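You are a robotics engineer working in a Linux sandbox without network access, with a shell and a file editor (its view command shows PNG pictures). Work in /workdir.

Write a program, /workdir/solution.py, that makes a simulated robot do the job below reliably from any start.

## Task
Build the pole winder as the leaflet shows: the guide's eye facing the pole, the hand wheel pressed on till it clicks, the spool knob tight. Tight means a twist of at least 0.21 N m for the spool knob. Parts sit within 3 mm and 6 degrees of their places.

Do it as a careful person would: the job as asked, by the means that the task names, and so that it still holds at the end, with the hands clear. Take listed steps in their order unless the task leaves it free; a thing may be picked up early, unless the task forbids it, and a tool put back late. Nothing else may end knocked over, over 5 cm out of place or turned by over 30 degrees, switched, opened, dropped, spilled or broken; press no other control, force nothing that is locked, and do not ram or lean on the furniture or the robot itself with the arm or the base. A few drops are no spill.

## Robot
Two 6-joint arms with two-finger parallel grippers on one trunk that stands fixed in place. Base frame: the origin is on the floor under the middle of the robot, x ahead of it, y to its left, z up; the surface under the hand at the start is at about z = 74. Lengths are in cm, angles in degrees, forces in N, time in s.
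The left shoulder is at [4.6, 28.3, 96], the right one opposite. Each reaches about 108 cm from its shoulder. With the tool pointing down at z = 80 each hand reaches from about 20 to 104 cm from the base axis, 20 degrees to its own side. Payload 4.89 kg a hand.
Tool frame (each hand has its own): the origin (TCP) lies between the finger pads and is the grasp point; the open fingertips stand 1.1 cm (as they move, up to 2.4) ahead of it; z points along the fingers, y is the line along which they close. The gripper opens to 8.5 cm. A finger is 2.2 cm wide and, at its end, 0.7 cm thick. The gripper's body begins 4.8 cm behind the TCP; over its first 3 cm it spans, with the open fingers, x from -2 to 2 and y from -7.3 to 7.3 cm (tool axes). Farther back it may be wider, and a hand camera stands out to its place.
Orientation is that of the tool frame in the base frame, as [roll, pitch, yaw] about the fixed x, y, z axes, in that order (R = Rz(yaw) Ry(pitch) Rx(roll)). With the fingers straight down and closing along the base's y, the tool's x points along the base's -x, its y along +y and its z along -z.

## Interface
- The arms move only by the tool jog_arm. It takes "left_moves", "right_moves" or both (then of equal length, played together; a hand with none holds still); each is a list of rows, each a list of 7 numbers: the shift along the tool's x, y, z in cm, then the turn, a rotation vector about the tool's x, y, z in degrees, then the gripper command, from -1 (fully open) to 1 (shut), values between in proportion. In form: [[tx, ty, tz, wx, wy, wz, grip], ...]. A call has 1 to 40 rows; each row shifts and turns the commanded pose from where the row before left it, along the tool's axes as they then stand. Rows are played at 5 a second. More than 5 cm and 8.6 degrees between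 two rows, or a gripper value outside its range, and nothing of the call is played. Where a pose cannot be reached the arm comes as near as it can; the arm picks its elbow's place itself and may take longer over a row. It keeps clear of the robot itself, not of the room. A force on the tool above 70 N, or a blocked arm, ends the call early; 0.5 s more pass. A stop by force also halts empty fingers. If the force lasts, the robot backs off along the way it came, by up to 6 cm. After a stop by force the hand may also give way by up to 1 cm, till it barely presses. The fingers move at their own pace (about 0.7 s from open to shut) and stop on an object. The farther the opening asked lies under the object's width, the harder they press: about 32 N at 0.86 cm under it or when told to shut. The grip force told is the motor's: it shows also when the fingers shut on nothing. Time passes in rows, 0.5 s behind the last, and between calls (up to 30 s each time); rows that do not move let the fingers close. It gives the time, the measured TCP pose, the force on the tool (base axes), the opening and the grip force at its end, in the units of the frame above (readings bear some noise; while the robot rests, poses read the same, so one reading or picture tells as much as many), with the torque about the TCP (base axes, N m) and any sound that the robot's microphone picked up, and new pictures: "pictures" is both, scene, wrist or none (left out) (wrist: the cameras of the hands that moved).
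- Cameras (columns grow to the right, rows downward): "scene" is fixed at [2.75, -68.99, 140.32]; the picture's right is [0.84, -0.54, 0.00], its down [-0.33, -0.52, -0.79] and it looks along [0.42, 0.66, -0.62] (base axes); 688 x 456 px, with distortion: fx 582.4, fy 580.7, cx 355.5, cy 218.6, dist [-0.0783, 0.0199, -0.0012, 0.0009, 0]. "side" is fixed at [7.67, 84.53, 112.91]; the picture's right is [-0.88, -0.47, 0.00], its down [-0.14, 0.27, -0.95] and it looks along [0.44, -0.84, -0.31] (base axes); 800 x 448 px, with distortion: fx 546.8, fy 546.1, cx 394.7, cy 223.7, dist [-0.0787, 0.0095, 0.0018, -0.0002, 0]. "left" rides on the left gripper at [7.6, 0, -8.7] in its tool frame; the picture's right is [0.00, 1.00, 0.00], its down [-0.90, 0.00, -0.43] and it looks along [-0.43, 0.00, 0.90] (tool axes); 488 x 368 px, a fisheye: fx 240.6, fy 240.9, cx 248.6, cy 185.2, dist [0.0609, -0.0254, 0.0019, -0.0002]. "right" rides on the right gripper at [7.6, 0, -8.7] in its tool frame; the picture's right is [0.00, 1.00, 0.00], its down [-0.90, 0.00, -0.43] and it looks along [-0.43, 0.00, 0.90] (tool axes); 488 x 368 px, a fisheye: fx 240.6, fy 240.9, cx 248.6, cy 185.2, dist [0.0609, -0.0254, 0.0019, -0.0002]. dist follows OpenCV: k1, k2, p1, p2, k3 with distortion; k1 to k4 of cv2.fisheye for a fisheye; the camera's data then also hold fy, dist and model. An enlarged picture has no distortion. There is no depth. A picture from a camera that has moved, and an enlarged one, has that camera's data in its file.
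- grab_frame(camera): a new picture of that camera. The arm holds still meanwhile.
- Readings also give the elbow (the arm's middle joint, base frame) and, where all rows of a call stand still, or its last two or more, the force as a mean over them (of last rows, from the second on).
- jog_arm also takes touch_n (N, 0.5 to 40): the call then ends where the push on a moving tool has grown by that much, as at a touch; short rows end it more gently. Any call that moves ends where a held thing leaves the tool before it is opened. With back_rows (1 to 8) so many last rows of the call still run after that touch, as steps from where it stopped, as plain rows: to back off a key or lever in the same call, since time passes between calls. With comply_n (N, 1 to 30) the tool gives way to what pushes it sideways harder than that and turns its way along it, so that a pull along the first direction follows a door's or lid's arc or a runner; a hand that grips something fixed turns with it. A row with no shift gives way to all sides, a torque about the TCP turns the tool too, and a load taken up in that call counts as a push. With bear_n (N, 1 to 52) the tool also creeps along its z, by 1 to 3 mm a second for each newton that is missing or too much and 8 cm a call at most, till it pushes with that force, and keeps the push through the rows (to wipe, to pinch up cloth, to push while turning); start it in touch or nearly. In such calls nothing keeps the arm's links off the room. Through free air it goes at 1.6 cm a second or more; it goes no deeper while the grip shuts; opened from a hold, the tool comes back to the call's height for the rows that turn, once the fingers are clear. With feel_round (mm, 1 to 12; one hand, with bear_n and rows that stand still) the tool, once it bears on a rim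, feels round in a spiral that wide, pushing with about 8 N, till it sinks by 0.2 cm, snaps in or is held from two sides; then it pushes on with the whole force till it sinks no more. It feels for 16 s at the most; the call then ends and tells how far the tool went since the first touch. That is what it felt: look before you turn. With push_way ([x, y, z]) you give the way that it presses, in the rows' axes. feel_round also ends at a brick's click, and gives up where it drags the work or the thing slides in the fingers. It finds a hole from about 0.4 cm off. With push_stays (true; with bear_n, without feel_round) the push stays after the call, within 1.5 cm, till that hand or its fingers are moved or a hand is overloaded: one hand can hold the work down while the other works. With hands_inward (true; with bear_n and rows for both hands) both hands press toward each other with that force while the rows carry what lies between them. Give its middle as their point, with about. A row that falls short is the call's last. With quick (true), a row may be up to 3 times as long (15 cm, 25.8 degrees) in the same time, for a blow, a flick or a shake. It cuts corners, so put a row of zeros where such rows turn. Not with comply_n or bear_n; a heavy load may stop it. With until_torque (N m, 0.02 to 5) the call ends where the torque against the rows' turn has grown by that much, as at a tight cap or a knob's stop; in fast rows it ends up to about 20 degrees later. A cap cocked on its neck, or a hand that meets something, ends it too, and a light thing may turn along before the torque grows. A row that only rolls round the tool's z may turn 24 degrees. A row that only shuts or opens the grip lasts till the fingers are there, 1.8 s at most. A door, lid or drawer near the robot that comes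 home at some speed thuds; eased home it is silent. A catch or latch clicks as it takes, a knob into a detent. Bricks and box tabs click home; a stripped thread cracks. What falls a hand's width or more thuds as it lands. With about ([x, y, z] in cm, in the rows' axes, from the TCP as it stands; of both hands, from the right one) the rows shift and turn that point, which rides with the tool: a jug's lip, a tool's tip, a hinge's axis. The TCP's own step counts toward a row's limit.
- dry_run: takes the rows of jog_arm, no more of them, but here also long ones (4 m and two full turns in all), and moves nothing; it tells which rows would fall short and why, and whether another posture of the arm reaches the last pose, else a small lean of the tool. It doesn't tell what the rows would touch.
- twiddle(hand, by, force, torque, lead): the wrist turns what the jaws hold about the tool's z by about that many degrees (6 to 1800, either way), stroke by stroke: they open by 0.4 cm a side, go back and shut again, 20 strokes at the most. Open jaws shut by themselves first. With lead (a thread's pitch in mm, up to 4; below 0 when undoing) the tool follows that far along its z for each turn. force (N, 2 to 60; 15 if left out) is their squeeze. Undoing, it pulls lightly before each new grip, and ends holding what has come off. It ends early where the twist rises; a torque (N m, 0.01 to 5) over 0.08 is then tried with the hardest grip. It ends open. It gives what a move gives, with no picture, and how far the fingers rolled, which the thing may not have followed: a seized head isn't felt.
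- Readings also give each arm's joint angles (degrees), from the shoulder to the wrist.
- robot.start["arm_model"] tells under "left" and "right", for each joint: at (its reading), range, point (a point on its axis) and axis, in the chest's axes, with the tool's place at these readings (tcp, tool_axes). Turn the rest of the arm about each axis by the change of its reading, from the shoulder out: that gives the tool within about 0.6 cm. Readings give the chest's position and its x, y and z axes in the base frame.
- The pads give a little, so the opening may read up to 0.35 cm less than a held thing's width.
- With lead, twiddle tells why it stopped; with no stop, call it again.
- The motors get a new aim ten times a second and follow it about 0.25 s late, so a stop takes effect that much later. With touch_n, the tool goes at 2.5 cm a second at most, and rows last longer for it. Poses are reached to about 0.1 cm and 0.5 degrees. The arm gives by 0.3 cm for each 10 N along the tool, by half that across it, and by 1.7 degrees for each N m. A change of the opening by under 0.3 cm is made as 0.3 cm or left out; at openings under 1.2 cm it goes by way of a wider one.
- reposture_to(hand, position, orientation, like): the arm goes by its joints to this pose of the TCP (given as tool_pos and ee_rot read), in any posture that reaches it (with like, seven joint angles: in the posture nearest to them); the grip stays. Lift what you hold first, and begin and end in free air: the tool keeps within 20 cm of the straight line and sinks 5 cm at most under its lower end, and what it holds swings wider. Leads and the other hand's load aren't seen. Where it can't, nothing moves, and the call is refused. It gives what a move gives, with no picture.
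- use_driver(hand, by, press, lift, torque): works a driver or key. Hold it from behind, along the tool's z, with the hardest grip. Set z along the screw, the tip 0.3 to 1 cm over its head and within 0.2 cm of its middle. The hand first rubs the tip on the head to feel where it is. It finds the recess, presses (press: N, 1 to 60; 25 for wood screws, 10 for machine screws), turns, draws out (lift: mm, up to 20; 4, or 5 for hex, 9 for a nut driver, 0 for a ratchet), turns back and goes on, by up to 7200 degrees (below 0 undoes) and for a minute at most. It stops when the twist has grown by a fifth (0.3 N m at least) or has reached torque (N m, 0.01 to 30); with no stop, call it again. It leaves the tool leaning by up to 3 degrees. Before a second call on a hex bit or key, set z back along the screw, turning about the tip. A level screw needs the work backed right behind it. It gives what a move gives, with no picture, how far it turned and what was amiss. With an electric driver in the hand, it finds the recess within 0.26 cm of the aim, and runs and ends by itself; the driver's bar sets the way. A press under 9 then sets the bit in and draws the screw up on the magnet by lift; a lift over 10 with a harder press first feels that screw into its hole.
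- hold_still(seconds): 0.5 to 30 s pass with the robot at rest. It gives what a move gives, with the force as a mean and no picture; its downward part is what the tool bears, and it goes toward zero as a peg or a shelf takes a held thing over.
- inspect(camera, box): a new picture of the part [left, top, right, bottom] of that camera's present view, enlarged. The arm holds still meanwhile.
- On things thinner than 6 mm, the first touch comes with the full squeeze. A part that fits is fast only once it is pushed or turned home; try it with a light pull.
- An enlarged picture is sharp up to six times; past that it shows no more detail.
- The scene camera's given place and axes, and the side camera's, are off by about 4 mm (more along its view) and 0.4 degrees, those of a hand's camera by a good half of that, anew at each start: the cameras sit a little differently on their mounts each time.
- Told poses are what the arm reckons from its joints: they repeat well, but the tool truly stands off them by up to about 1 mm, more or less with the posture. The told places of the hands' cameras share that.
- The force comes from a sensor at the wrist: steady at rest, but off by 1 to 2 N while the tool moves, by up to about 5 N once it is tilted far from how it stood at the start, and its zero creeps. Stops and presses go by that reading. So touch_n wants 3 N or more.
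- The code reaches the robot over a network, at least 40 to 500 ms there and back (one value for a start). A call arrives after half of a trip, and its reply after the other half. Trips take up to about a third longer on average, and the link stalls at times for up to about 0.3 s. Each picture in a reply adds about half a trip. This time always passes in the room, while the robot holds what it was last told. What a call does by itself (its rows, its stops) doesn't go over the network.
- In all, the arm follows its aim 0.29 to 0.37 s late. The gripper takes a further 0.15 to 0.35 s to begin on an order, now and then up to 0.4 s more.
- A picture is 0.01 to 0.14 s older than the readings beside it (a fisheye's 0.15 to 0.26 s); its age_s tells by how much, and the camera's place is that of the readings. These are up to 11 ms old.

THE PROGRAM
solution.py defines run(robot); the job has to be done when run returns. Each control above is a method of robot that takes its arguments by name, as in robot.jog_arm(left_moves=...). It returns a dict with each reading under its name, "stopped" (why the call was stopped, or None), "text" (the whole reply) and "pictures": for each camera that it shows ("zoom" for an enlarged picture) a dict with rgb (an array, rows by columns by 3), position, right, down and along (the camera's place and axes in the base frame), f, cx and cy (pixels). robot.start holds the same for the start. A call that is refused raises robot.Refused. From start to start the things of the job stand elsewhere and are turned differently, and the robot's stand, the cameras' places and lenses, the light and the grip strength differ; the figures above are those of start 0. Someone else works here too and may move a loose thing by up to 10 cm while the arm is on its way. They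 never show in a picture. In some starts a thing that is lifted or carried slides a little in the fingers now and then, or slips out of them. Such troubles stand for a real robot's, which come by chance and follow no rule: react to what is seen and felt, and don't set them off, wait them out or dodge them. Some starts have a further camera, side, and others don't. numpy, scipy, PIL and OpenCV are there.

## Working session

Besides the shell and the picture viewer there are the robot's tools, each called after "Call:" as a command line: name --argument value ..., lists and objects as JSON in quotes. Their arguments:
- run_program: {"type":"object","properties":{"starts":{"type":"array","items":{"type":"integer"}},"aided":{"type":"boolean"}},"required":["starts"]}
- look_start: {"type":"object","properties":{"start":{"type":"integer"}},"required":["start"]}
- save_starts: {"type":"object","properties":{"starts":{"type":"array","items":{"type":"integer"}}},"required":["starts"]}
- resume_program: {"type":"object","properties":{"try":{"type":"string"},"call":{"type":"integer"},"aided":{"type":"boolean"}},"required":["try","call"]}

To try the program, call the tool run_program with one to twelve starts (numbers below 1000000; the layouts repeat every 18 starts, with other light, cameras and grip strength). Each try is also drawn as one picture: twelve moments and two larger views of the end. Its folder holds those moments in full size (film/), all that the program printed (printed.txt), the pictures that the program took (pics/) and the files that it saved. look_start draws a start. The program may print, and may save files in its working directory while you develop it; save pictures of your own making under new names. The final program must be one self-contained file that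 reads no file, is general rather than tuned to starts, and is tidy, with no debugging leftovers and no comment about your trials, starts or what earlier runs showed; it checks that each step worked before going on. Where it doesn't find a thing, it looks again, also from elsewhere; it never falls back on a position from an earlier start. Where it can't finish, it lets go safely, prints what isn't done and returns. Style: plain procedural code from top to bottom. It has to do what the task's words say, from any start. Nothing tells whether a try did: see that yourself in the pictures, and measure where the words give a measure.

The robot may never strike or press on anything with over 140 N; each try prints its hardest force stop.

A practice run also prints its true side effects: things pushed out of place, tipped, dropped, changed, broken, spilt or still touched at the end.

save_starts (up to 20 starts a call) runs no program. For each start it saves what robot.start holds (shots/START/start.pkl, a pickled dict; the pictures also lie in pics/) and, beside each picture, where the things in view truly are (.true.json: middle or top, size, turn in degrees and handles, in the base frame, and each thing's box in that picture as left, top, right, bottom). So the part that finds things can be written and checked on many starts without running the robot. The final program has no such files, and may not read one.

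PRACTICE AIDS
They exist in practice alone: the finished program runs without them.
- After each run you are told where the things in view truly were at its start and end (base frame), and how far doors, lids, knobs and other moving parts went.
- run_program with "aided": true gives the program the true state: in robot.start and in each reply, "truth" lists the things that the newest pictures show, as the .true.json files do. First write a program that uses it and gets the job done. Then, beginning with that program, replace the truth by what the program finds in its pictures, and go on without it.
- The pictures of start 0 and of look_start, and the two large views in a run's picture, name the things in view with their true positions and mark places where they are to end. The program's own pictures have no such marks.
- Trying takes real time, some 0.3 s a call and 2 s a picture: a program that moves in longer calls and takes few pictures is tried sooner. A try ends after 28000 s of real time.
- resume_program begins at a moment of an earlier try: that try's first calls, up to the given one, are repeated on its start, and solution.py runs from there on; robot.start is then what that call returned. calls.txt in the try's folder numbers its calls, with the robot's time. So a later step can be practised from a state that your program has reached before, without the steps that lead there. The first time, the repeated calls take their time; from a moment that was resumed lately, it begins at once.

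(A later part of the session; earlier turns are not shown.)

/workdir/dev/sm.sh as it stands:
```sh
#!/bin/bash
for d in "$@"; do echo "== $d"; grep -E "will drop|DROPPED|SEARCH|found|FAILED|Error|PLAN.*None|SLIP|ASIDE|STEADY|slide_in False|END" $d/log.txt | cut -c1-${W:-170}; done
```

```bash
cd /workdir; dev/sm.sh runs/022_* | sed -E 's/ z axis / /; s/ +/ /g' | cut -c1-150
```

```text
== runs/022_start100
 45 153 will drop ['pan', 'bearing 1', 'pole', 'keeper 1', 'keeper 2', 'pad']
 99 312 DROPPED pan
101 317 SEARCH pan [67.8 -6.8 75. ]
109 333 found [67.9 -6.8 75.8] [0.02 0.01 1. ] true ([67.9, -6.9, 75.9], 0)
143 428 DROPPED bearing 1
145 434 SEARCH bearing 1 [ 58.6 -23. 75. ]
153 462 found [ 58.3 -22.5 76.1] [-0.01 -0. 1. ] true ([58.4, -22.5, 76.0], 0) ([55.7, -34.7, 76.0], 0)
199 607 slide_in False [-0.29 -0.14 2.34 0.16 -0.11 0.21]
226 678 DROPPED pole
228 683 SEARCH pole [66.9 24. 75. ]
236 701 found [66.9 23.3 77.8] [-0.03 -1. -0. ] true ([66.9, 23.2, 77.9], 90) ([66.6, 23.8, 75.7], 0)
272 813 DROPPED keeper 1
274 819 SEARCH keeper 1 [ 54.7 -29.6 75. ]
282 838 found [ 54.8 -29.6 75.6] [-0. -0.01 1. ] true ([46.8, -26.1, 75.6], 0) ([54.9, -29.6, 75.6], 0)
316 938 DROPPED keeper 2
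318 943 SEARCH keeper 2 [ 46.6 -26.8 75. ]
326 962 found [ 46.3 -27.5 75.5] [ 0. -0. 1.] true ([46.3, -27.5, 75.6], 0) ([56.7, 8.7, 86.2], 0)
395 1168 DROPPED pad
397 1173 SEARCH pad [57.5 35.6 75. ]
405 1192 found [57.4 35.4 75.4] [0. 0. 1.] true ([57.4, 35.4, 75.4], 0)
421 1245 slide_in False [0. 0.06 4.02 0.04 0.06 0.17]
499 1634 END 13
== runs/022_start101
 47 164 will drop ['bearing 1', 'bearing 2', 'wheel', 'pad']
124 384 SEARCH bearing 1 [ 55.4 -13.2 76.1]
133 417 found [ 54. -19.9 76.1] [-0.01 -0. 1. ] true ([41.3, -1.8, 76.0], 0) ([53.9, -19.9, 76.0], 0)
143 451 DROPPED bearing 1
145 456 SEARCH bearing 1 [ 54.6 -19.7 75. ]
153 481 found [ 53.5 -19.4 76. ] [-0. -0. 1.] true ([41.3, -1.8, 76.0], 0) ([53.4, -19.4, 76.0], 0)
207 645 DROPPED bearing 2
209 650 SEARCH bearing 2 [40.4 -1.6 75. ]
217 679 found [39.7 -1. 76. ] [-0.02 0. 1. ] true ([39.6, -1.0, 76.0], 0) ([51.8, 28.5, 84.4], 0)
319 982 DROPPED wheel
321 988 SEARCH wheel [ 41.8 -23.2 75. ]
329 1020 found [ 38.9 -30. 75.6] [ 0.01 0.01 -1. ] true ([38.8, -30.0, 75.4], 180)
382 1183 DROPPED pad
384 1188 SEARCH pad [35.4 42.5 75. ]
392 1208 found [34.8 42.5 75.1] [-0.31 -0. 0.95] true ([34.8, 42.6, 75.1], 19)
495 1679 END 13
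== runs/022_start104
 46 140 will drop ['upright 1', 'keeper 2', 'wheel', 'guide']
 49 146 DROPPED upright 1
 51 150 SEARCH upright 1 [ 53.7 -26. 74.9]
 59 177 found [ 61.4 -36. 75.5] [ 0.7 -0.71 -0.07] true ([61.9, -10.8, 80.3], 0) ([61.5, -36.0, 75.6], 94)
113 330 SLIP q 0.63 1 slip [-0.06 0.07 2.31 1.34] w 5.6
152 432 SEARCH bearing 1 [ 60.4 -19.6 76. ]
161 463 found [ 60.4 -19.7 75.9] [-0. -0. 1.] true ([53.3, -8.4, 76.0], 0) ([60.4, -19.7, 76.0], 0)
266 734 SEARCH keeper 2 [ 66.8 -23.7 74.9]
274 750 found [ 66.9 -23.7 75.5] [ 0.02 -0.01 1. ] true ([56.1, 22.5, 86.2], 0) ([67.0, -23.7, 75.6], 0)
284 778 DROPPED keeper 2
286 783 SEARCH keeper 2 [ 67.3 -23.8 74.9]
294 800 found [ 67.8 -24. 75.5] [ 0.02 -0.01 1. ] true ([56.1, 22.5, 86.2], 0) ([67.8, -24.0, 75.6], 0)
328 886 DROPPED wheel
330 890 SEARCH wheel [ 46.6 -22.2 74.9]
338 915 found [ 47.1 -22.2 76.3] [ 0.01 -0.01 1. ] true ([47.3, -22.3, 76.3], 0)
424 1157 PLAN knob None 2s
424 1157 FAILED knob [-9.95 35.85 15.05]
424 1157 END 11
== runs/022_start105
 47 160 will drop ['bearing 1', 'bearing 2', 'keeper 2', 'pad']
116 372 DROPPED bearing 1
118 378 SEARCH bearing 1 [ 55.2 -12.8 74.9]
127 410 found [ 55. -12.8 76.1] [-0. 0.01 1. ] true ([55.1, -12.7, 76.0], 0) ([49.5, -14.5, 76.0], 0)
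159 512 DROPPED bearing 2
161 517 SEARCH bearing 2 [ 49.1 -13.9 74.9]
169 540 found [ 49.1 -14.3 76. ] [-0. -0.01 1. ] true ([42.3, 22.6, 84.4], 0) ([49.2, -14.4, 76.0], 0)
252 794 DROPPED keeper 2
254 800 SEARCH keeper 2 [ 40.4 -23. 74.9]
262 818 found [ 40.2 -22.9 75.6] [-0. 0. 1.] true ([42.2, 22.5, 86.2], 0) ([40.4, -22.9, 75.6], 0)
329 1025 DROPPED pad
331 1030 SEARCH pad [49.5 47.5 74.9]
339 1048 found [49.4 47.6 75.3] [-0.01 0. 1. ] true ([49.4, 47.6, 75.4], 0)
437 1492 END 13
== runs/022_start90
 46 146 will drop ['upright 1', 'bearing 2', 'knob', 'guide']
 49 154 DROPPED upright 1
 51 159 SEARCH upright 1 [ 59.3 -18.5 75. ]
152 522 NOT found true ([67.0, -16.2, 76.7], 90) ([44.3, -28.9, 80.3], 0)
152 522 FAILED upright 1 
153 529 END 0
== runs/022_start91
 55 183 will drop ['upright 2', 'pan', 'keeper 1', 'wheel', 'pad']
 81 260 DROPPED upright 2
 83 265 SEARCH upright 2 [ 82.2 -14.4 75. ]
 91 290 found [ 77.1 -13.9 77.3] [ 0.99 -0.12 0.03] true ([75.5, -13.8, 79.2], 71) ([76.1, 17.5, 81.1], 0)
 92 297 PLAN upright 2 None 0s
 92 297 FAILED upright 2 [ 1.29 8.8 88.32]
 92 297 END 1
== runs/022_start92
 47 136 will drop ['upright 2', 'keeper 2', 'wheel']
 47 136 SEARCH upright 1 [ 51.2 -33.9 75. ]
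 55 160 found [ 50.7 -33.8 80.3] [-0. 0. 1.] true ([58.8, -16.4, 80.3], 0) ([50.6, -33.7, 80.3], 0)
 88 261 DROPPED upright 2
 90 266 SEARCH upright 2 [ 58.7 -13.5 75. ]
103 306 found [ 49.6 -14.6 78. ] [ 0.97 0.24 -0.07] true ([48.8, -14.9, 78.2], 87) ([42.8, -9.1, 81.1], 0)
104 314 PLAN upright 2 None 0s
104 314 FAILED upright 2 [ 2.68 29.74 94.23]
104 314 END 1
== runs/022_start95
 46 138 will drop ['bearing 2', 'keeper 2', 'wheel', 'guide']
 48 145 SLIP q 0.73 1 slip [ 1.98 0.06 1.95 -13.71] w 5.6
 48 145 PUT ASIDE
189 521 DROPPED bearing 2
191 526 SEARCH bearing 2 [ 46.4 -16.4 74.9]
199 550 found [ 46.3 -16.6 76. ] [-0. 0.01 1. ] true ([46.3, -16.5, 76.0], 0) ([41.2, 17.8, 84.4], 0)
263 728 PUT ASIDE
311 836 DROPPED keeper 2
313 841 SEARCH keeper 2 [ 34.9 -15.3 74.9]
321 859 found [ 34.9 -15.4 75.6] [-0.01 0. 1. ] true ([34.9, -15.3, 75.6], 0) ([41.3, 17.8, 86.2], 0)
354 944 DROPPED wheel
356 949 SEARCH wheel [ 35.3 -26. 74.9]
364 976 found [ 36.5 -23.9 76.3] [0. 0.01 1. ] true ([36.5, -23.9, 76.3], 0)
479 1449 DROPPED guide
481 1453 SEARCH guide [39.7 27.9 74.9]
489 1476 found [39.7 27.9 78.4] [-0. -0.01 1. ] true ([39.7, 27.8, 79.3], 0)
512 1533 END 13
```

```bash
cd /workdir && wc -l src/*.py && ls runs | tail -12 && ls dev
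```

```text
   58 src/a_head.py
  162 src/b_shapes.py
  281 src/c_fit.py
   86 src/d_arm.py
   74 src/e_move.py
  130 src/f_world.py
  233 src/g_plan.py
  202 src/h_look.py
  376 src/i_hands.py
   99 src/j_job.py
 1701 total
021_start81
021_start82
021_start83
021_start84
022_start100
022_start101
022_start104
022_start105
022_start90
022_start91
022_start92
022_start95
build.py
data.py
e1.py
e2.py
e3.py
e4.py
ed.py
fitdims.py
geo.py
hook.py
lay
layouts.py
lg.sh
mont.py
off.py
shapes0.py
sm.sh
stats.py
t_fallen.py
t_plan.py
t_sight.py
t_survey.py
xlib.py
```

```bash
cd /workdir && cat src/a_head.py src/b_shapes.py
```

```text
"""Builds the pole winder of the leaflet with two arms and their hand cameras.

Every part is known by its shape. Its pose (a 4x4 matrix in the base frame, cm) is found by fitting
the edges of that shape to pictures: where it lies, how it sits in the fingers and where it ended up.
"""
from itertools import islice, product

import cv2
import numpy as np
from scipy.spatial.transform import Rotation

HANDS = ("left", "right")
X, Y, Z = np.eye(3)


# ---------------------------------------------------------------- poses

def pose(xyz=(0, 0, 0), turn=(0, 0, 0)):
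    """The pose with this origin and this rotation vector (degrees)."""
    T = np.eye(4)
    T[:3, :3] = cv2.Rodrigues(np.radians(np.asarray(turn, float)))[0]
    T[:3, 3] = xyz
    return T


def inverse(T):
    back = np.eye(4)
    back[:3, :3] = T[:3, :3].T
    back[:3, 3] = -T[:3, 3] @ T[:3, :3]
    return back


def apply(T, points):
    return np.asarray(points, float) @ T[:3, :3].T + T[:3, 3]


def shifted(T, by):
    """The pose moved along the base axes."""
    return pose(by) @ T


def turn_of(T):
    return Rotation.from_matrix(T[:3, :3]).as_rotvec(degrees=True)


def unit(v):
    return np.asarray(v, float) / max(np.linalg.norm(v), 1e-9)


def angle(a, b):
    return np.degrees(np.arccos(np.clip(unit(a) @ unit(b), -1, 1)))


def gap(A, B):
    """Distance and angle between two poses."""
    return np.linalg.norm(A[:3, 3] - B[:3, 3]), np.linalg.norm(turn_of(inverse(A) @ B))


# ---------------------------------------------------------------- the shapes of the parts
# A solid is a row: middle (3), half sizes (3), 1 for a rod along z or 0 for a box, colour.
# An edge point is a row: place (3), direction (3). A part's origin is the middle of its foot.

WALNUT, BEECH, WHITE, RED, STEEL, BLACK, GREEN, BLUE, BRASS, SLATE = range(10)

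# For each colour, the ranges of log(red / green), log(blue / green) and log(brightness).
COLOURS = np.array([
    [(0.15, 0.45), (-0.38, -0.08), (3.4, 5.05)], [(0.12, 0.42), (-0.60, -0.18), (3.8, 5.6)],
    [(-0.03, 0.16), (-0.22, 0.02), (4.50, 5.7)], [(0.50, 1.50), (-0.30, 0.15), (3.0, 5.6)],
    [(-0.07, 0.17), (-0.20, 0.07), (3.50, 5.7)], [(-0.07, 0.15), (-0.14, 0.10), (2.3, 4.7)],
    [(-0.90, -0.3), (-0.70, -0.20), (3.0, 5.4)], [(-0.70, -0.05), (0.22, 1.00), (3.0, 5.4)],
    [(0.10, 0.60), (-1.80, -0.52), (3.00, 5.6)], [(-0.10, 0.10), (-0.12, 0.10), (4.1, 5.3)]])


def box(colour, x, y, z):
    """A box; each side is a range, or a half size about zero."""
    spans = [(-side, side) if np.isscalar(side) else side for side in (x, y, z)]
    return [*np.mean(spans, axis=1), *np.ptp(spans, axis=1) / 2, 0, colour]


def rod(colour, radius, z, x=0, y=0):
    return [x, y, np.mean(z), radius, radius, np.ptp(z) / 2, 1, colour]


def line(a, b):
    a, b = np.array(a, float), np.array(b, float)
    length = np.linalg.norm(b - a)
    count = int(min(length / 0.27, 4 * length ** 0.5 + 2)) + 1
    share = (np.arange(count)[:, None] + 0.5) / count
    return np.hstack([a + share * (b - a), np.tile(unit(b - a), (count, 1))])


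def ring(radius, z, x=0, y=0):
    a = np.linspace(0, 2 * np.pi, 4 * int(2.5 + 4 * radius), endpoint=False)
    return np.column_stack([x + radius * np.cos(a), y + radius * np.sin(a), z + 0 * a, -np.sin(a), np.cos(a), 0 * a])


def frame(x, y, z, half_x, half_y, corner=0.0):
    """A level rectangle, with its rounded corners left out."""
    along_x = [line((x - half_x + corner, y + s * half_y, z), (x + half_x - corner, y + s * half_y, z)) for s in SIDES]
    along_y = [line((x + s * half_x, y - half_y + corner, z), (x + s * half_x, y + half_y - corner, z)) for s in SIDES]
    return np.vstack(along_x + along_y)


def distance(points, solids):
    """How far each point is from the nearest solid; below zero inside one."""
    off = points[:, None] - solids[:, :3]
    out = np.abs(off) - solids[:, 3:6]
    is_rod = solids[:, 6] > 0
    out[:, is_rod, 0] = np.linalg.norm(off[:, is_rod, :2], axis=2) - solids[is_rod, 3]
    out[:, is_rod, 1] = -1e3
    return (np.linalg.norm(np.maximum(out, 0), axis=2) + np.minimum(out.max(2), 0)).min(1)


def creases(solids):
    """The edge points of the solids taken as one body."""
    edges = []
    for *middle, hx, hy, hz, is_rod, _ in solids:
        if is_rod:
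            rims = np.vstack([ring(hx, middle[2] + s * hz, *middle[:2]) for s in SIDES])
            edges.append(np.hstack([rims, np.cross(rims[:, 3:], Z)]))
            continue
        for k in range(3):
            u, v, w = np.roll(np.diag([hx, hy, hz]), k, axis=0)
            four = np.vstack([line(middle + i * v + j * w - u, middle + i * v + j * w + u) for i, j in CORNERS])
            edges.append(np.hstack([four, np.tile(unit(v), (len(four), 1))]))
    edges = np.vstack(edges)
    first, second = edges[:, 6:], np.cross(edges[:, 3:6], edges[:, 6:])
    filled = sum(distance(edges[:, :3] + 0.03 * (i * first + j * second), solids) < 0 for i, j in CORNERS)
    edges = edges[filled % 2 == 1, :6]
    return edges[np.unique(np.round(edges[:, :3] / 0.2 + 0.13), axis=0, return_index=True)[1]]


def skin(solids):
    """Points spread over the solids' faces, each with its colour."""
    spots = []
    for *middle, hx, hy, hz, is_rod, colour in solids:
        half = np.array([hx, hy, hz])
        if is_rod:
            local = [ring(hx, z)[::3, :3] for z in np.linspace(-hz, hz, int(hz) + 3)[1:-1]]
            local += [ring(0.65 * hx, s * hz)[::3, :3] for s in SIDES]
        else:
            ticks = [np.linspace(-h, h, int(2 * h ** 0.5) + 3)[1:-1] for h in half]
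            local = [np.stack(np.meshgrid(*ticks[:k], [s * half[k]], *ticks[k + 1:]), -1).reshape(-1, 3)
                     for k in range(3) for s in SIDES]
        points = np.vstack(local) + middle
        spots.append(np.column_stack([points, np.full(len(points), colour)]))
    spots = np.vstack(spots)
    return spots[distance(spots[:, :3], solids) > -0.01]


def shape_of(solids, marks=(), edges=None, wire=None, spin=180, usual=((0, 0, 0),), fallen=()):
    """marks: further edges; wire: the middle line and radius of a bent wire; spin: the turn about z that leaves
    the shape as it was (0: any); usual, fallen: the turns in which it may rest."""
    solids = np.array(solids, float)
    low, high = (solids[:, :3] - solids[:, 3:6]).min(0), (solids[:, :3] + solids[:, 3:6]).max(0)
    return dict(solids=solids, edges=np.vstack([creases(solids) if edges is None else edges, *marks]),
                wire=wire, skin=skin(solids), middle=(low + high) / 2, size=high - low, spin=spin,
                usual=usual, fallen=fallen)


SIDES = (-1, 1)
CORNERS = [(i, j) for i in SIDES for j in SIDES]
FLAT, LEANING, ON_BACK, ON_SIDE, OVER = (0, 0, 0), (30, 0, 0), (0, 90, 0), (90, 0, 0), (180, 0, 0)

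BOARD_THICK = 0.9

# In the base's frame the pole runs along x, with the hand wheel toward +x.
BASE_TOP, SOCKET_FLOOR, POST_TOP = 2.5, 0.78, 9.9
POLE_LINE, UPRIGHT_AT = 3.6, 11.5
GUIDE_AT, POST_AT = (5.5, -4.6), (-5.5, -4.6)
NOTCH, PRONG_TOP, SHAFT_SEAT, COLLAR, SHAFT_END = 7.55, 9.83, 1.5, 13.6, 15.0

SHAPES = {
    "base": shape_of(
        [box(WALNUT, 14.5, 8, (0, BASE_TOP)), rod(STEEL, 0.39, (BASE_TOP, POST_TOP - 0.1), *POST_AT),
         *[box(WALNUT, 3.95, (POLE_LINE + s * 2.92, POLE_LINE + s * 3.46), (BASE_TOP, 3.18)) for s in SIDES],
         *[box(WALNUT, (s * 8.62, s * 9.14), (POLE_LINE - 2, POLE_LINE + 2), (BASE_TOP, 3.18)) for s in SIDES]],
        [*[frame(s * UPRIGHT_AT, POLE_LINE, BASE_TOP, 1.29, 2.99) for s in SIDES],
         frame(*GUIDE_AT, BASE_TOP, 0.97, 0.97), ring(0.3, POST_TOP, *POST_AT)], spin=360),
    "upright": shape_of(
        [box(BEECH, 1.1, 2.8, (0, NOTCH)), *[box(BEECH, 1.1, (s * 1.27, s * 2.8), (NOTCH, PRONG_TOP)) for s in SIDES],
         *[rod(STEEL, 0.3, (PRONG_TOP, 10.67), 0, s * 2.05) for s in SIDES]],
        [ring(0.2, 10.77, 0, s * 2.05) for s in SIDES], fallen=(ON_BACK, ON_SIDE)),
    "pan": shape_of(
        [box(STEEL, 8.5, 2.8, (0, 0.1)), *[box(STEEL, 8.5, (s * 2.7, s * 2.8), (0, 2)) for s in SIDES],
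         *[box(STEEL, (s * 8.4, s * 8.5), 2.8, (0, 2)) for s in SIDES]],
        edges=np.vstack([frame(0, 0, 2, 8.5, 2.8, 0.6), frame(0, 0, 0, 8.5, 2.8, 0.6)])),
    "bearing": shape_of(
        [box(WHITE, 1.47, 1.2, (0, 0.95)), *[box(WHITE, 1.16, (s * 0.54, s * 1.2), (0.95, 1.93)) for s in SIDES],
         *[box(WHITE, 1.16, (s * 0.75, s * 1.2), (1.93, 2.18)) for s in SIDES],
         *[box(WHITE, (i * 1.16, i * 1.47), (j * 0.76, j * 1.69), (0, 2.18)) for i, j in CORNERS]],
        fallen=(ON_BACK, ON_SIDE, OVER)),
    "pole": shape_of(
        [rod(WHITE, 2.5, (-8.58, 8.58)), rod(STEEL, 2.38, (-9.76, 9.76)), rod(STEEL, 0.48, (9.76, SHAFT_END)),
         rod(STEEL, 0.48, (-13.48, -9.76)), rod(STEEL, 0.89, (13.22, COLLAR))], spin=0, usual=(ON_BACK,)),
    "collar": shape_of([rod(STEEL, 0.89, (13.22, COLLAR)), rod(STEEL, 0.48, (COLLAR, SHAFT_END))]),
    "keeper": shape_of(
        [box(RED, 1.1, 2.8, (0, 1.4))], [ring(0.46, z, 0, s * 2.05) for s in SIDES for z in (0, 1.4)],
        fallen=(ON_BACK, ON_SIDE)),
    "wheel": shape_of(
        [rod(BLACK, 2.78, (1.66, 2.7)), rod(BLACK, 1.22, (0, 1.66))], [ring(2.61, 2.88)],
        spin=0, fallen=(ON_BACK, OVER, (45, 0, 0), (160, 0, 0))),
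    "pad": shape_of(
        [rod(GREEN, 2, (0, 0.97))], [ring(0.5, z) for z in (0, 0.97)], spin=0, usual=(FLAT, LEANING), fallen=(ON_BACK,)),
    "spool": shape_of(
        [rod(BEECH, 2.2, (0, 0.45)), rod(BLUE, 1.97, (0.45, 5.03)), rod(BEECH, 2.2, (5.03, 5.47))],
        [ring(0.57, z) for z in (0, 5.47)], spin=0, fallen=(ON_BACK,)),
    "knob": shape_of(
        [rod(BRASS, 1.57, (0.6, 1.7)), rod(BRASS, 0.9, (0, 0.6))], [ring(0.53, z) for z in (0, 1.7)],
        spin=0, usual=(FLAT, LEANING), fallen=(ON_BACK, OVER, (150, 0, 0))),
    "guide": shape_of(
        [box(BEECH, 0.8, 0.8, (0, 6.95))],
        wire=(ring(0.7, 0)[:, [0, 2, 1, 3, 5, 4]] + [0, 0, 7.83, 0, 0, 0], 0.2), fallen=(ON_BACK, ON_SIDE)),
    "board": shape_of([box(SLATE, 43, 15, (-BOARD_THICK, 0))], edges=frame(0, 0, 0, 42.95, 14.95)),
    "rest": shape_of(
        [box(BEECH, 7.5, 3.2, (0, 0.4)),
         *[box(BEECH, (i * 5.7, i * 6.8), (j * 1.5, j * 2.8), (0.4, 1.7)) for i, j in CORNERS]]),
}
```

```bash
cd /workdir && cat src/c_fit.py src/d_arm.py src/e_move.py
```

```text
# ---------------------------------------------------------------- fitting shapes to pictures

COARSE = (0.4, 0.3, 0.25, 0.2, 0.15, 0.1)       # how far (cm) the rounds of a fit look for edges
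FINE = (0.15, 0.1, 0.08, 0.06, 0.05, 0.05)
FAINT, CONVINCING, CLEAR, SURE = 0.2, 0.35, 0.5, 0.65       # grades of the quality of a match


def project(pic, points, camera=None):
    """Pixels of base-frame points in an enlarged picture; points behind the camera land far off it."""
    v = apply(inverse(pic["T"] if camera is None else camera), points).reshape(-1, 3)
    return v[:, :2] / np.maximum(v[:, 2:], 1e-3) * pic["f"] + [pic["cx"], pic["cy"]]


def rays(pic, pixels):
    return np.column_stack([(pixels - [pic["cx"], pic["cy"]]) / pic["f"], np.ones(len(pixels))]) @ pic["T"][:3, :3].T


def in_picture(pic, pixels, margin=3):
    rows, columns = pic["rgb"].shape[:2]
    return np.all((pixels > margin) & (pixels < [columns - 1 - margin, rows - 1 - margin]), axis=-1)


def sample(image, pixels):
    """The image's values at these pixels, which may have any shape."""
    flat = pixels.reshape(-1, 2).astype(np.float32)
    flat = np.vstack([flat, np.zeros((512 - len(flat) % 512, 2), np.float32)]).reshape(-1, 512, 2)
    values = cv2.remap(image, flat, None, cv2.INTER_LINEAR, borderMode=cv2.BORDER_REPLICATE)
    values = values.reshape(-1, *image.shape[2:])[:pixels.size // 2]
    return values.reshape(*pixels.shape[:-1], *image.shape[2:])


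def slopes(pic):
    """Slopes of the three colours along the columns and the rows, in units of the picture's grain."""
    if "slopes" not in pic:
        level = cv2.GaussianBlur(np.log(pic["rgb"].astype(np.float32) + 30), (0, 0), 0.9)
        both = [cv2.Sobel(level, cv2.CV_32F, 1, 0) / 8, cv2.Sobel(level, cv2.CV_32F, 0, 1) / 8]
        grain = max(float(np.median(np.linalg.norm(both[0], axis=2))), 0.004)
        pic["slopes"] = [slope / grain for slope in both]
    return pic["slopes"]


def hidden(points, eye, solids):
    """Which of the points the solids hide from the eye (all in one frame)."""
    start = points[:, None] - solids[:, :3]
    way = (eye - points)[:, None] + 1e-9
    half = solids[:, 3:6] - 0.015
    low, high = (-half - start) / way, (half - start) / way
    enter, leave = np.minimum(low, high).max(2), np.maximum(low, high).min(2)
    a = (way[..., :2] ** 2).sum(2)
    b = (start[..., :2] * way[..., :2]).sum(2)
    spread = b * b - a * ((start[..., :2] ** 2).sum(2) - half[:, 0] ** 2)
    root = np.sqrt(np.maximum(spread, 0))
    is_rod = solids[:, 6] > 0
    enter = np.where(is_rod, np.maximum(enter, (-b - root) / a), enter)
    leave = np.where(is_rod, np.minimum(leave, (-b + root) / a), leave)
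    return ((leave > np.maximum(enter, 0)) & (enter < 1)).any(1)


def unblocked(pic, points, others):
    """Which base-frame points are in the picture and not behind one of the others (solids, pose) or a finger."""
    free = in_picture(pic, project(pic, points))
    for solids, T in [*others, *pic.get("fingers", [])]:
        if free.any():
            back = inverse(T)
            free[free] = ~hidden(apply(back, points[free]), apply(back, pic["T"][:3, 3]), solids)
    return free


def outline(shape, eye):
    """The shape's edge points, and the flanks of its rods and wires, that an eye at this place (own frame) sees."""
    edges = [shape["edges"]]
    for x, y, z, radius, _, half, is_rod, _ in shape["solids"]:
        away = np.hypot(eye[0] - x, eye[1] - y)
        if is_rod and away > 1.5 * radius and half > 0.25:
            for side in SIDES:
                a = np.arctan2(eye[1] - y, eye[0] - x) + side * np.arccos(radius / away)
                foot = np.array([x + radius * np.cos(a), y + radius * np.sin(a), z])
                edges.append(line(foot - half * Z, foot + half * Z))
    if shape["wire"]:
        middle, radius = shape["wire"]
        aside = np.cross(middle[:, 3:], middle[:, :3] - eye)
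        aside *= radius / np.linalg.norm(aside, axis=1, keepdims=True)
        edges += [middle + side * np.hstack([aside, 0 * aside]) for side in SIDES]
    edges = np.vstack(edges)
    edges = edges[~hidden(edges[:, :3], eye, shape["solids"])]
    sight = edges[:, :3] - eye
    return edges[np.abs((sight * edges[:, 3:]).sum(1)) < 0.96 * np.linalg.norm(sight, axis=1)]


def seen_edges(shape, T, pic, others=()):
    """The shape's edge points (own frame) that this picture should show, and their directions."""
    edges = outline(shape, apply(inverse(T), pic["T"][:3, 3]))
    edges = edges[unblocked(pic, apply(T, edges[:, :3]), others)]
    return edges[:, :3], edges[:, 3:]


def edge_pixels(pic, points, directions, T):
    """Where edge points fall in the picture, and the unit vectors along the edges there."""
    at = project(pic, apply(T, points))
    along = project(pic, apply(T, points + 0.01 * directions)) - at
    return at, along / np.maximum(np.linalg.norm(along, axis=1, keepdims=True), 1e-9)


def match_edges(shape, T, pic, reach, others=()):
    """For each visible edge point, the picture's nearest clear edge within about reach (cm) of it."""
    if not in_picture(pic, project(pic, apply(T, shape["edges"][:, :3]))).any():
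        return None
    points, directions = seen_edges(shape, T, pic, others)
    if len(points) < 5:
        return None
    at, along = edge_pixels(pic, points, directions, T)
    across = along[:, ::-1] * [-1, 1]
    scale = pic["f"] / np.linalg.norm(apply(T, points).mean(0) - pic["T"][:3, 3])
    width = max(reach * scale, 1.3)
    steps = np.arange(-np.ceil(2 * width) - 1, np.ceil(2 * width) + 2)
    run = np.array([-1, 0, 1]) * np.clip(0.06 * scale, 0.7, 3)
    grid = at[:, None, None] + steps[:, None, None] * across[:, None, None] + run[:, None] * along[:, None, None]
    gx, gy = (sample(slope, grid).mean(2) for slope in slopes(pic))
    strength, askew = (np.linalg.norm(gx * v[:, :1, None] + gy * v[:, 1:, None], axis=2) for v in (across, along))
    before, here, after = strength[:, :-2], strength[:, 1:-1], strength[:, 2:]
    clear = np.where((here >= before) & (here > after), np.maximum(here - 1.2 - 2 * askew[:, 1:-1], 0), 0)
    offset = steps[1:-1] + 0.5 * (after - before) / np.maximum(2 * here - before - after, 1e-6)
    merit = clear / (clear + 4) * np.exp(-0.5 * np.minimum((offset / width) ** 2, 50))
    best = np.arange(len(points)), merit.argmax(1)
    offset = np.where(clear[best] > 0, offset[best], 0)
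    return dict(pic=pic, points=points, across=across, goal=at + offset[:, None] * across, scale=scale, width=width,
                weight=clear[best] / (clear[best] + 3) / (1 + (1.5 * offset / width) ** 2),
                hit=np.minimum(clear[best] / 1.5, 1) * np.exp(-0.5 * (offset / width) ** 2))


def misfit(match, T, camera=None):
    """The weighted distances between the shape's edge points and their matches."""
    pixels = project(match["pic"], apply(T, match["points"]), camera)
    miss = ((pixels - match["goal"]) * match["across"]).sum(1) / match["width"]
    return 2 * np.sqrt(match["weight"]) * miss


def least_squares(residual, x, rounds=3):
    """Gauss-Newton steps with slopes by differences."""
    for _ in range(rounds):
        r = residual(x)
        J = np.column_stack([(residual(x + 1e-3 * e) - r) / 1e-3 for e in np.eye(len(x))])
        x = x - np.linalg.solve(J.T @ J + 1e-6 * np.eye(len(x)), J.T @ r)
    return x


def matches_in(pics, shape, T, reach, others=()):
    return [match for match in (match_edges(shape, T, pic, reach, others) for pic in pics) if match]


def fit(shape, T, pics, spread, reaches, others=(), pivot=None):
    """The pose near T that fits the pictures best.

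    spread: how far it may well be off along (cm) and about (degrees) the axes of pivot, which by default are the
    base axes at the shape's middle. reaches: how far each round looks for edges.
    """
    pivot = pose(apply(T, shape["middle"])) if pivot is None else pivot
    local = inverse(pivot) @ T
    spread = np.asarray(spread, float)
    change = np.zeros(6)

    def moved(x):
        return pivot @ pose(x[:3] * spread[:3], x[3:] * spread[3:]) @ local

    for reach in reaches:
        matches = matches_in(pics, shape, moved(change), reach, others)
        change = least_squares(lambda x: np.concatenate([x] + [misfit(m, moved(x)) for m in matches]), change, 1)
    return moved(change)


def colour_share(shape, T, pics, others=()):
    """How well the pictures show the shape's colours where its faces should be (0 to 1)."""
    shares = [[]]
    for pic in pics:
        spots = shape["skin"][in_picture(pic, project(pic, apply(T, shape["skin"][:, :3])))]
        spots = spots[~hidden(spots[:, :3], apply(inverse(T), pic["T"][:3, 3]), shape["solids"])]
        spots = spots[unblocked(pic, apply(T, spots[:, :3]), others)]
        if len(spots):
            if "soft" not in pic:
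                pic["soft"] = np.log(cv2.GaussianBlur(pic["rgb"].astype(np.float32), (0, 0), 1.0) + 10)
            red, green, blue = sample(pic["soft"], project(pic, apply(T, spots[:, :3]))).T
            seen = np.column_stack([red - green, blue - green, (red + green + blue) / 3])
            low, high = COLOURS[spots[:, 3].astype(int)].transpose(2, 0, 1)
            shares.append(np.exp(-(((seen - np.clip(seen, low, high)) / [0.06, 0.06, 0.2]) ** 2).sum(1)))
    shares = np.concatenate(shares)
    return shares.mean() if len(shares) else 0.0


def quality(shape, T, pics, others=(), reach=0.08):
    """How well the pictures bear out this pose, by edges and colours (0 to 1)."""
    hits = np.concatenate([[]] + [m["hit"] for m in matches_in(pics, shape, T, reach, others)])
    return hits.sum() / (len(hits) + 6) * min(1.0, 0.15 + 1.1 * colour_share(shape, T, pics, others))


def likeliest(shape, poses, pics, others, count):
    """So many of the poses: those that, roughly, match the pictures best."""
    return sorted(poses, key=lambda T: -quality(shape, T, pics, others, 0.25))[:count]


def best_fit(shape, starts, pics, spread, others, pivot=None):
    """The best of the fits from these starts, and its quality; the first start is preferred among equals."""
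    fits = [fit(shape, T, pics, spread, COARSE + FINE, others, pivot) for T in starts]
    matches = [quality(shape, T, pics, others) for T in fits]
    k = np.argmax(matches + 0.03 * np.eye(len(fits))[0])
    return fits[k], matches[k]


# ---------------------------------------------------------------- searching pictures for a shape

BINS = 12


def edge_rays(pic):
    """Rays through the picture's edge pixels, rays a little way along each edge, and the edges' strengths."""
    if "edges" not in pic:
        gx, gy = slopes(pic)
        strongest = (gx ** 2 + gy ** 2).argmax(2)[..., None]
        gx, gy = (np.take_along_axis(g, strongest, 2)[..., 0] for g in (gx, gy))
        thin = cv2.Canny(*((50 * g).clip(-3e4, 3e4).astype(np.int16) for g in (gx, gy)), 80, 160, L2gradient=True)
        rows, columns = np.nonzero(thin)
        along = np.column_stack([-gy[rows, columns], gx[rows, columns]])
        strength = np.linalg.norm(along, axis=1)
        pic["edges"] = np.column_stack([columns, rows]), along / strength[:, None], strength / (strength + 2)
    pixels, along, strength = pic["edges"]
    return rays(pic, pixels), rays(pic, pixels + along), strength


def edge_map(pics, height, corner, cells, cell):
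    """The pictures' edges as they would lie on a level plane: a grid for each direction of edge."""
    grids = np.zeros((BINS, *cells), np.uint8)
    for pic in pics:
        first, second, strength = edge_rays(pic)
        eye = pic["T"][:3, 3]
        a, b = (eye[:2] + ray[:, :2] * (height - eye[2]) / np.minimum(ray[:, 2:], -1e-3) for ray in (first, second))
        at = np.round((a - corner) / cell).astype(int)
        way = np.round(np.arctan2(*(b - a).T[::-1]) * BINS / np.pi).astype(int) % BINS
        inside = np.all((at >= 0) & (at < cells), axis=1)
        np.maximum.at(grids, (way[inside], *at[inside].T), (200 * strength[inside]).astype(np.uint8))
    grids = np.maximum(grids, np.maximum(np.roll(grids, 1, 0), np.roll(grids, -1, 0)) // 4 * 3)
    return np.array([np.maximum(grid, cv2.dilate(grid, np.ones((3, 3), np.uint8)) // 4 * 3) for grid in grids])


def resting(shape, turn, floor):
    """The shape turned so, with its middle over the origin and its lowest point on the floor."""
    T = pose(turn=turn)
    middle = apply(T, shape["middle"])
    return shifted(T, (-middle[0], -middle[1], floor - apply(T, shape["edges"][:, :3])[:, 2].min()))


def scan(shape, lying, pics, middle, radius):
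    """Likely poses within radius of middle, the best first, among all turns and shifts of lying on its level."""
    edges = outline(shape, apply(inverse(lying), (0, 0, 1e3)))
    edges = edges[::1 + len(edges) // 130]
    points, ways = apply(lying, edges[:, :3]), edges[:, 3:] @ lying[:3, :3].T
    extent = np.linalg.norm(points[:, :2], axis=1).max()
    cell = max(extent / 45, 0.12, np.max(radius) / 250)
    margin = int(extent / cell) + 2
    size = (2 * np.ones(2) * radius / cell).astype(int) + 1
    corner = np.asarray(middle[:2]) - radius
    levels = np.round(points[:, 2] / (3 * cell)) * 3 * cell
    maps = {z: edge_map(pics, z, corner - margin * cell, size + 2 * margin, cell) for z in set(levels)}
    span = shape["spin"] if abs(lying[2, 2]) > 0.99 else 360
    yaws = np.linspace(0, span, int(span / min(12, 110 * cell / extent)) + 1, endpoint=False)
    best, best_yaw, clutter = np.zeros(size, np.uint16), np.zeros(size), np.zeros(size, np.float32)
    for yaw in yaws:
        turn = pose(turn=yaw * Z)
        at = np.round(apply(turn, points)[:, :2] / cell).astype(int) + margin
        bins = np.round(np.arctan2(*apply(turn, ways).T[1::-1]) * BINS / np.pi).astype(int) % BINS
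        total = np.zeros(size, np.uint16)
        for z, way, (i, j) in zip(levels, bins, at):
            total += maps[z][way, i:i + size[0], j:j + size[1]]
        best_yaw[total > best] = yaw
        best = np.maximum(best, total)
        clutter += total
    merit = best - 0.5 * cv2.blur(clutter / len(yaws), (int(3 / cell),) * 2)
    apart = 2 * int(max(0.5, extent / 8) / cell) + 1
    peaks = np.argwhere((best == cv2.dilate(best, np.ones((apart, apart), np.uint8))) & (best > 40 * len(points)))
    for peak in peaks[np.argsort(-merit[tuple(peaks.T)])]:
        yield pose((*(corner + peak * cell), 0), best_yaw[tuple(peak)] * Z) @ lying


# ---------------------------------------------------------------- the arms' geometry

SHOULDER = np.array([6.0, 42.0, 96.0])
UPPER_ARM, FOREARM, WRIST_ASIDE, WRIST_LINK, TOOL_LENGTH = 42.5, 39.2, 13.35, 10.0, 24.2
JOINT_LOW = np.array([-100, -85, 8, -60, 22, -168])
JOINT_HIGH = np.array([110, 105, 158, 265, 158, 168])
WIDE_OPEN = 8.5
CAMERA = pose((7.6, 0, -8.7), -25.5 * Y) @ pose(turn=90 * Z)    # in the tool frame


def side_of(hand):
    return 1 if hand == "left" else -1


def joints_for(hand, tools):
    """Joint angles for a stack of tool poses, elbow up; nan where the arm is too short."""
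    side = side_of(hand)
    way = tools[:, :3, 2]
    wrist = tools[:, :3, 3] - TOOL_LENGTH * way - SHOULDER * [1, side, 1]
    with np.errstate(invalid="ignore", divide="ignore"):
        heading = np.arctan2(wrist[:, 1], wrist[:, 0]) + side * np.arcsin(WRIST_ASIDE / np.hypot(*wrist[:, :2].T))
        ahead = np.column_stack([np.cos(heading), np.sin(heading), 0 * heading])
        aside = np.cross(Z, ahead)
        link = np.cross(way, aside)
        link /= np.linalg.norm(link, axis=1, keepdims=True)
        out, up = ((wrist - WRIST_LINK * link) * ahead).sum(1), (wrist - WRIST_LINK * link)[:, 2]
        elbow = np.arccos((out ** 2 + up ** 2 - UPPER_ARM ** 2 - FOREARM ** 2) / (2 * UPPER_ARM * FOREARM))
        lift = np.arctan2(out, up) - np.arctan2(FOREARM * np.sin(elbow), UPPER_ARM + FOREARM * np.cos(elbow))
        pitch = np.arctan2(link[:, 2], (link * ahead).sum(1))
        swing = np.arccos(np.clip(-side * (way * aside).sum(1), -1, 1))
        roll = np.arctan2(-side * (tools[:, :3, 1] * link).sum(1), -(tools[:, :3, 0] * link).sum(1))
    return np.degrees(np.column_stack([-side * heading, lift, elbow, lift + elbow + pitch, swing, roll]))


def arm_at(hand, joints):
    """For a stack of joint angles: the tool poses, and balls (x, y, z, radius) that cover the arm's links."""
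    side = side_of(hand)
    heading, lift, elbow, bend, swing, roll = np.radians(joints).T[:, :, None]
    ahead = np.cos(heading) * X - side * np.sin(heading) * Y
    inward = -side * np.cross(Z, ahead)
    shoulder = SHOULDER * [1, side, 1] + 0 * ahead
    knee = shoulder + UPPER_ARM * (np.sin(lift) * ahead + np.cos(lift) * Z)
    cuff = knee + FOREARM * (np.sin(lift + elbow) * ahead + np.cos(lift + elbow) * Z)
    link = np.cos(bend - lift - elbow) * ahead + np.sin(bend - lift - elbow) * Z
    wrist = cuff + WRIST_ASIDE * inward + WRIST_LINK * link
    way = np.cos(swing) * inward + side * np.sin(swing) * np.cross(link, inward)
    x = -np.cos(roll) * link + side * np.sin(roll) * np.cross(way, link)
    tools = np.tile(np.eye(4), (len(joints), 1, 1))
    tools[:, :3] = np.stack([x, np.cross(way, x), way, wrist + TOOL_LENGTH * way], axis=2)
    links = [(shoulder + 13.8 * inward, knee + 13.8 * inward, 6.5, 6), (knee, cuff, 5.5, 7),
             (cuff + 7 * inward, cuff + WRIST_ASIDE * inward, 5.5, 2), (wrist - 2 * way, wrist + 8 * way, 5, 3)]
    balls = [np.column_stack([a + share * (b - a), np.full(len(a), radius)])
             for a, b, radius, count in links for share in np.linspace(0, 1, count)]
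    return tools, np.stack(balls, axis=1)


def joint_room(joints):
    """Degrees to the nearest end of a joint's range; below zero out of reach."""
    return np.nan_to_num(np.minimum(joints - JOINT_LOW, JOINT_HIGH - joints).min(1), nan=-99)


def fingertip(width):
    """How far the fingertips stand ahead of the tool's origin at this opening."""
    return np.sqrt(5.75 ** 2 - (width / 2 - 0.565) ** 2) - 3.3


def finger_solids(width):
    tip, inner = fingertip(width), width / 2
    return np.array([solid for s in SIDES for solid in (
        box(BLACK, 1.15, (s * (inner + 0.02), s * (inner + 0.8)), (tip - 3.8, tip + 0.05)),
        box(BLACK, 1.0, (s * (inner + 0.5), s * (inner + 1.7)), (tip - 3.8, tip - 1.6)),
        box(BLACK, 2.0, (s * (inner + 0.1), s * (inner + 3.3)), (-9, tip - 3.8)))] + [box(BLACK, 3, 4, (-14, -6))])


def hand_balls(width):
    """Balls (x, y, z, radius; tool frame) that cover the gripper and its camera."""
    tip, inner = fingertip(width), width / 2
    balls = [(0, 0, -10, 4), (0, 0, -13.5, 4.3), (8.3, 0, -10.2, 2.6), (5.5, 0, -12, 2), (0, 0, -7, 2.1)]
    for s in SIDES:
        balls += [(x, s * (inner + 0.37), tip - back, 0.37) for x in (-0.78, 0, 0.78) for back in (0.32, 1.1, 2.2, 3.3)]
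        for x in (-0.7, 0.7):
            balls += [(x, s * (inner + 1), tip - 2.8, 0.7), (x, s * (inner + 1.9), tip - 5, 1.3),
                      (x, s * (inner / 2 + 3.6), -7.5, 1.6), (x, s * (inner / 2 + 1.6), -5.8, 1.3)]
    return np.array(balls, float)


# ---------------------------------------------------------------- talking to the robot

link = {}       # "robot": the robot itself
reading = {}    # its newest readings
order = {}      # hand -> the gripper command in force
tare = {}       # hand -> the force that it read before it touched anything
sounds = []     # what the microphone has picked up


def call(control, **arguments):
    reply = getattr(link["robot"], control)(**arguments)
    reading.update(reply)
    sounds.extend(reply.get("heard", "").replace(",", " ").split())
    return reply


def tool(hand):
    T = pose(reading[hand + "_tool_pos"])
    T[:3, :3] = Rotation.from_euler("xyz", reading[hand + "_ee_rot"], degrees=True).as_matrix()
    return T


def opening(hand):
    return reading[hand + "_width"]


def between(A, B, share):
    """The pose this share of the way from A to B."""
    T = A @ pose(turn=share * turn_of(inverse(A) @ B))
    T[:3, 3] = A[:3, 3] + share * (B[:3, 3] - A[:3, 3])
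    return T


def rows_through(hand, poses, step):
    """Rows that lead the tool from the first pose along the others at about step (cm a row), easing in and out."""
    legs = [gap(a, b) for a, b in zip(poses, poses[1:])]
    marks = np.cumsum([0] + [max(far / step, turn / min(8, 4 * step), 1e-6) for far, turn in legs])
    count = int(np.ceil(marks[-1]))
    paces = np.array([0.3, 0.7] + [1.0] * (count - 2) + [0.7, 0.3] if count > 2 and step > 1 else [1.0] * count)
    rows, last = [], poses[0]
    for mark in np.cumsum(paces) / paces.sum() * marks[-1]:
        k = min(np.searchsorted(marks, mark), len(poses) - 1)
        here = between(poses[k - 1], poses[k], (mark - marks[k - 1]) / (marks[k] - marks[k - 1]))
        change = inverse(last) @ here
        rows.append([float(v) for v in (*change[:3, 3], *turn_of(change), order[hand])])
        last = here
    return rows


def still(hand, count):
    return [[0.0] * 6 + [order[hand]]] * count


def play(hand, rows, **options):
    """Plays the rows; False if they were stopped."""
    return not any(call("jog_arm", **{hand + "_moves": rows[first:first + 40]}, **options)["stopped"]
                   for first in range(0, len(rows), 40))


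def move(hand, poses, step=2.0, **options):
    """Leads the tool along the poses and lets it come to rest; False if it was stopped or fell short."""
    rows = rows_through(hand, [tool(hand), *poses], step) + still(hand, 3)
    return play(hand, rows, **options) and gap(tool(hand), poses[-1])[0] < 0.6


def order_opening(hand, width):
    order[hand] = float(np.clip(1 - 2 * width / WIDE_OPEN, -1, 1))


def set_opening(hand, width):
    order_opening(hand, width)
    play(hand, still(hand, 4))
```

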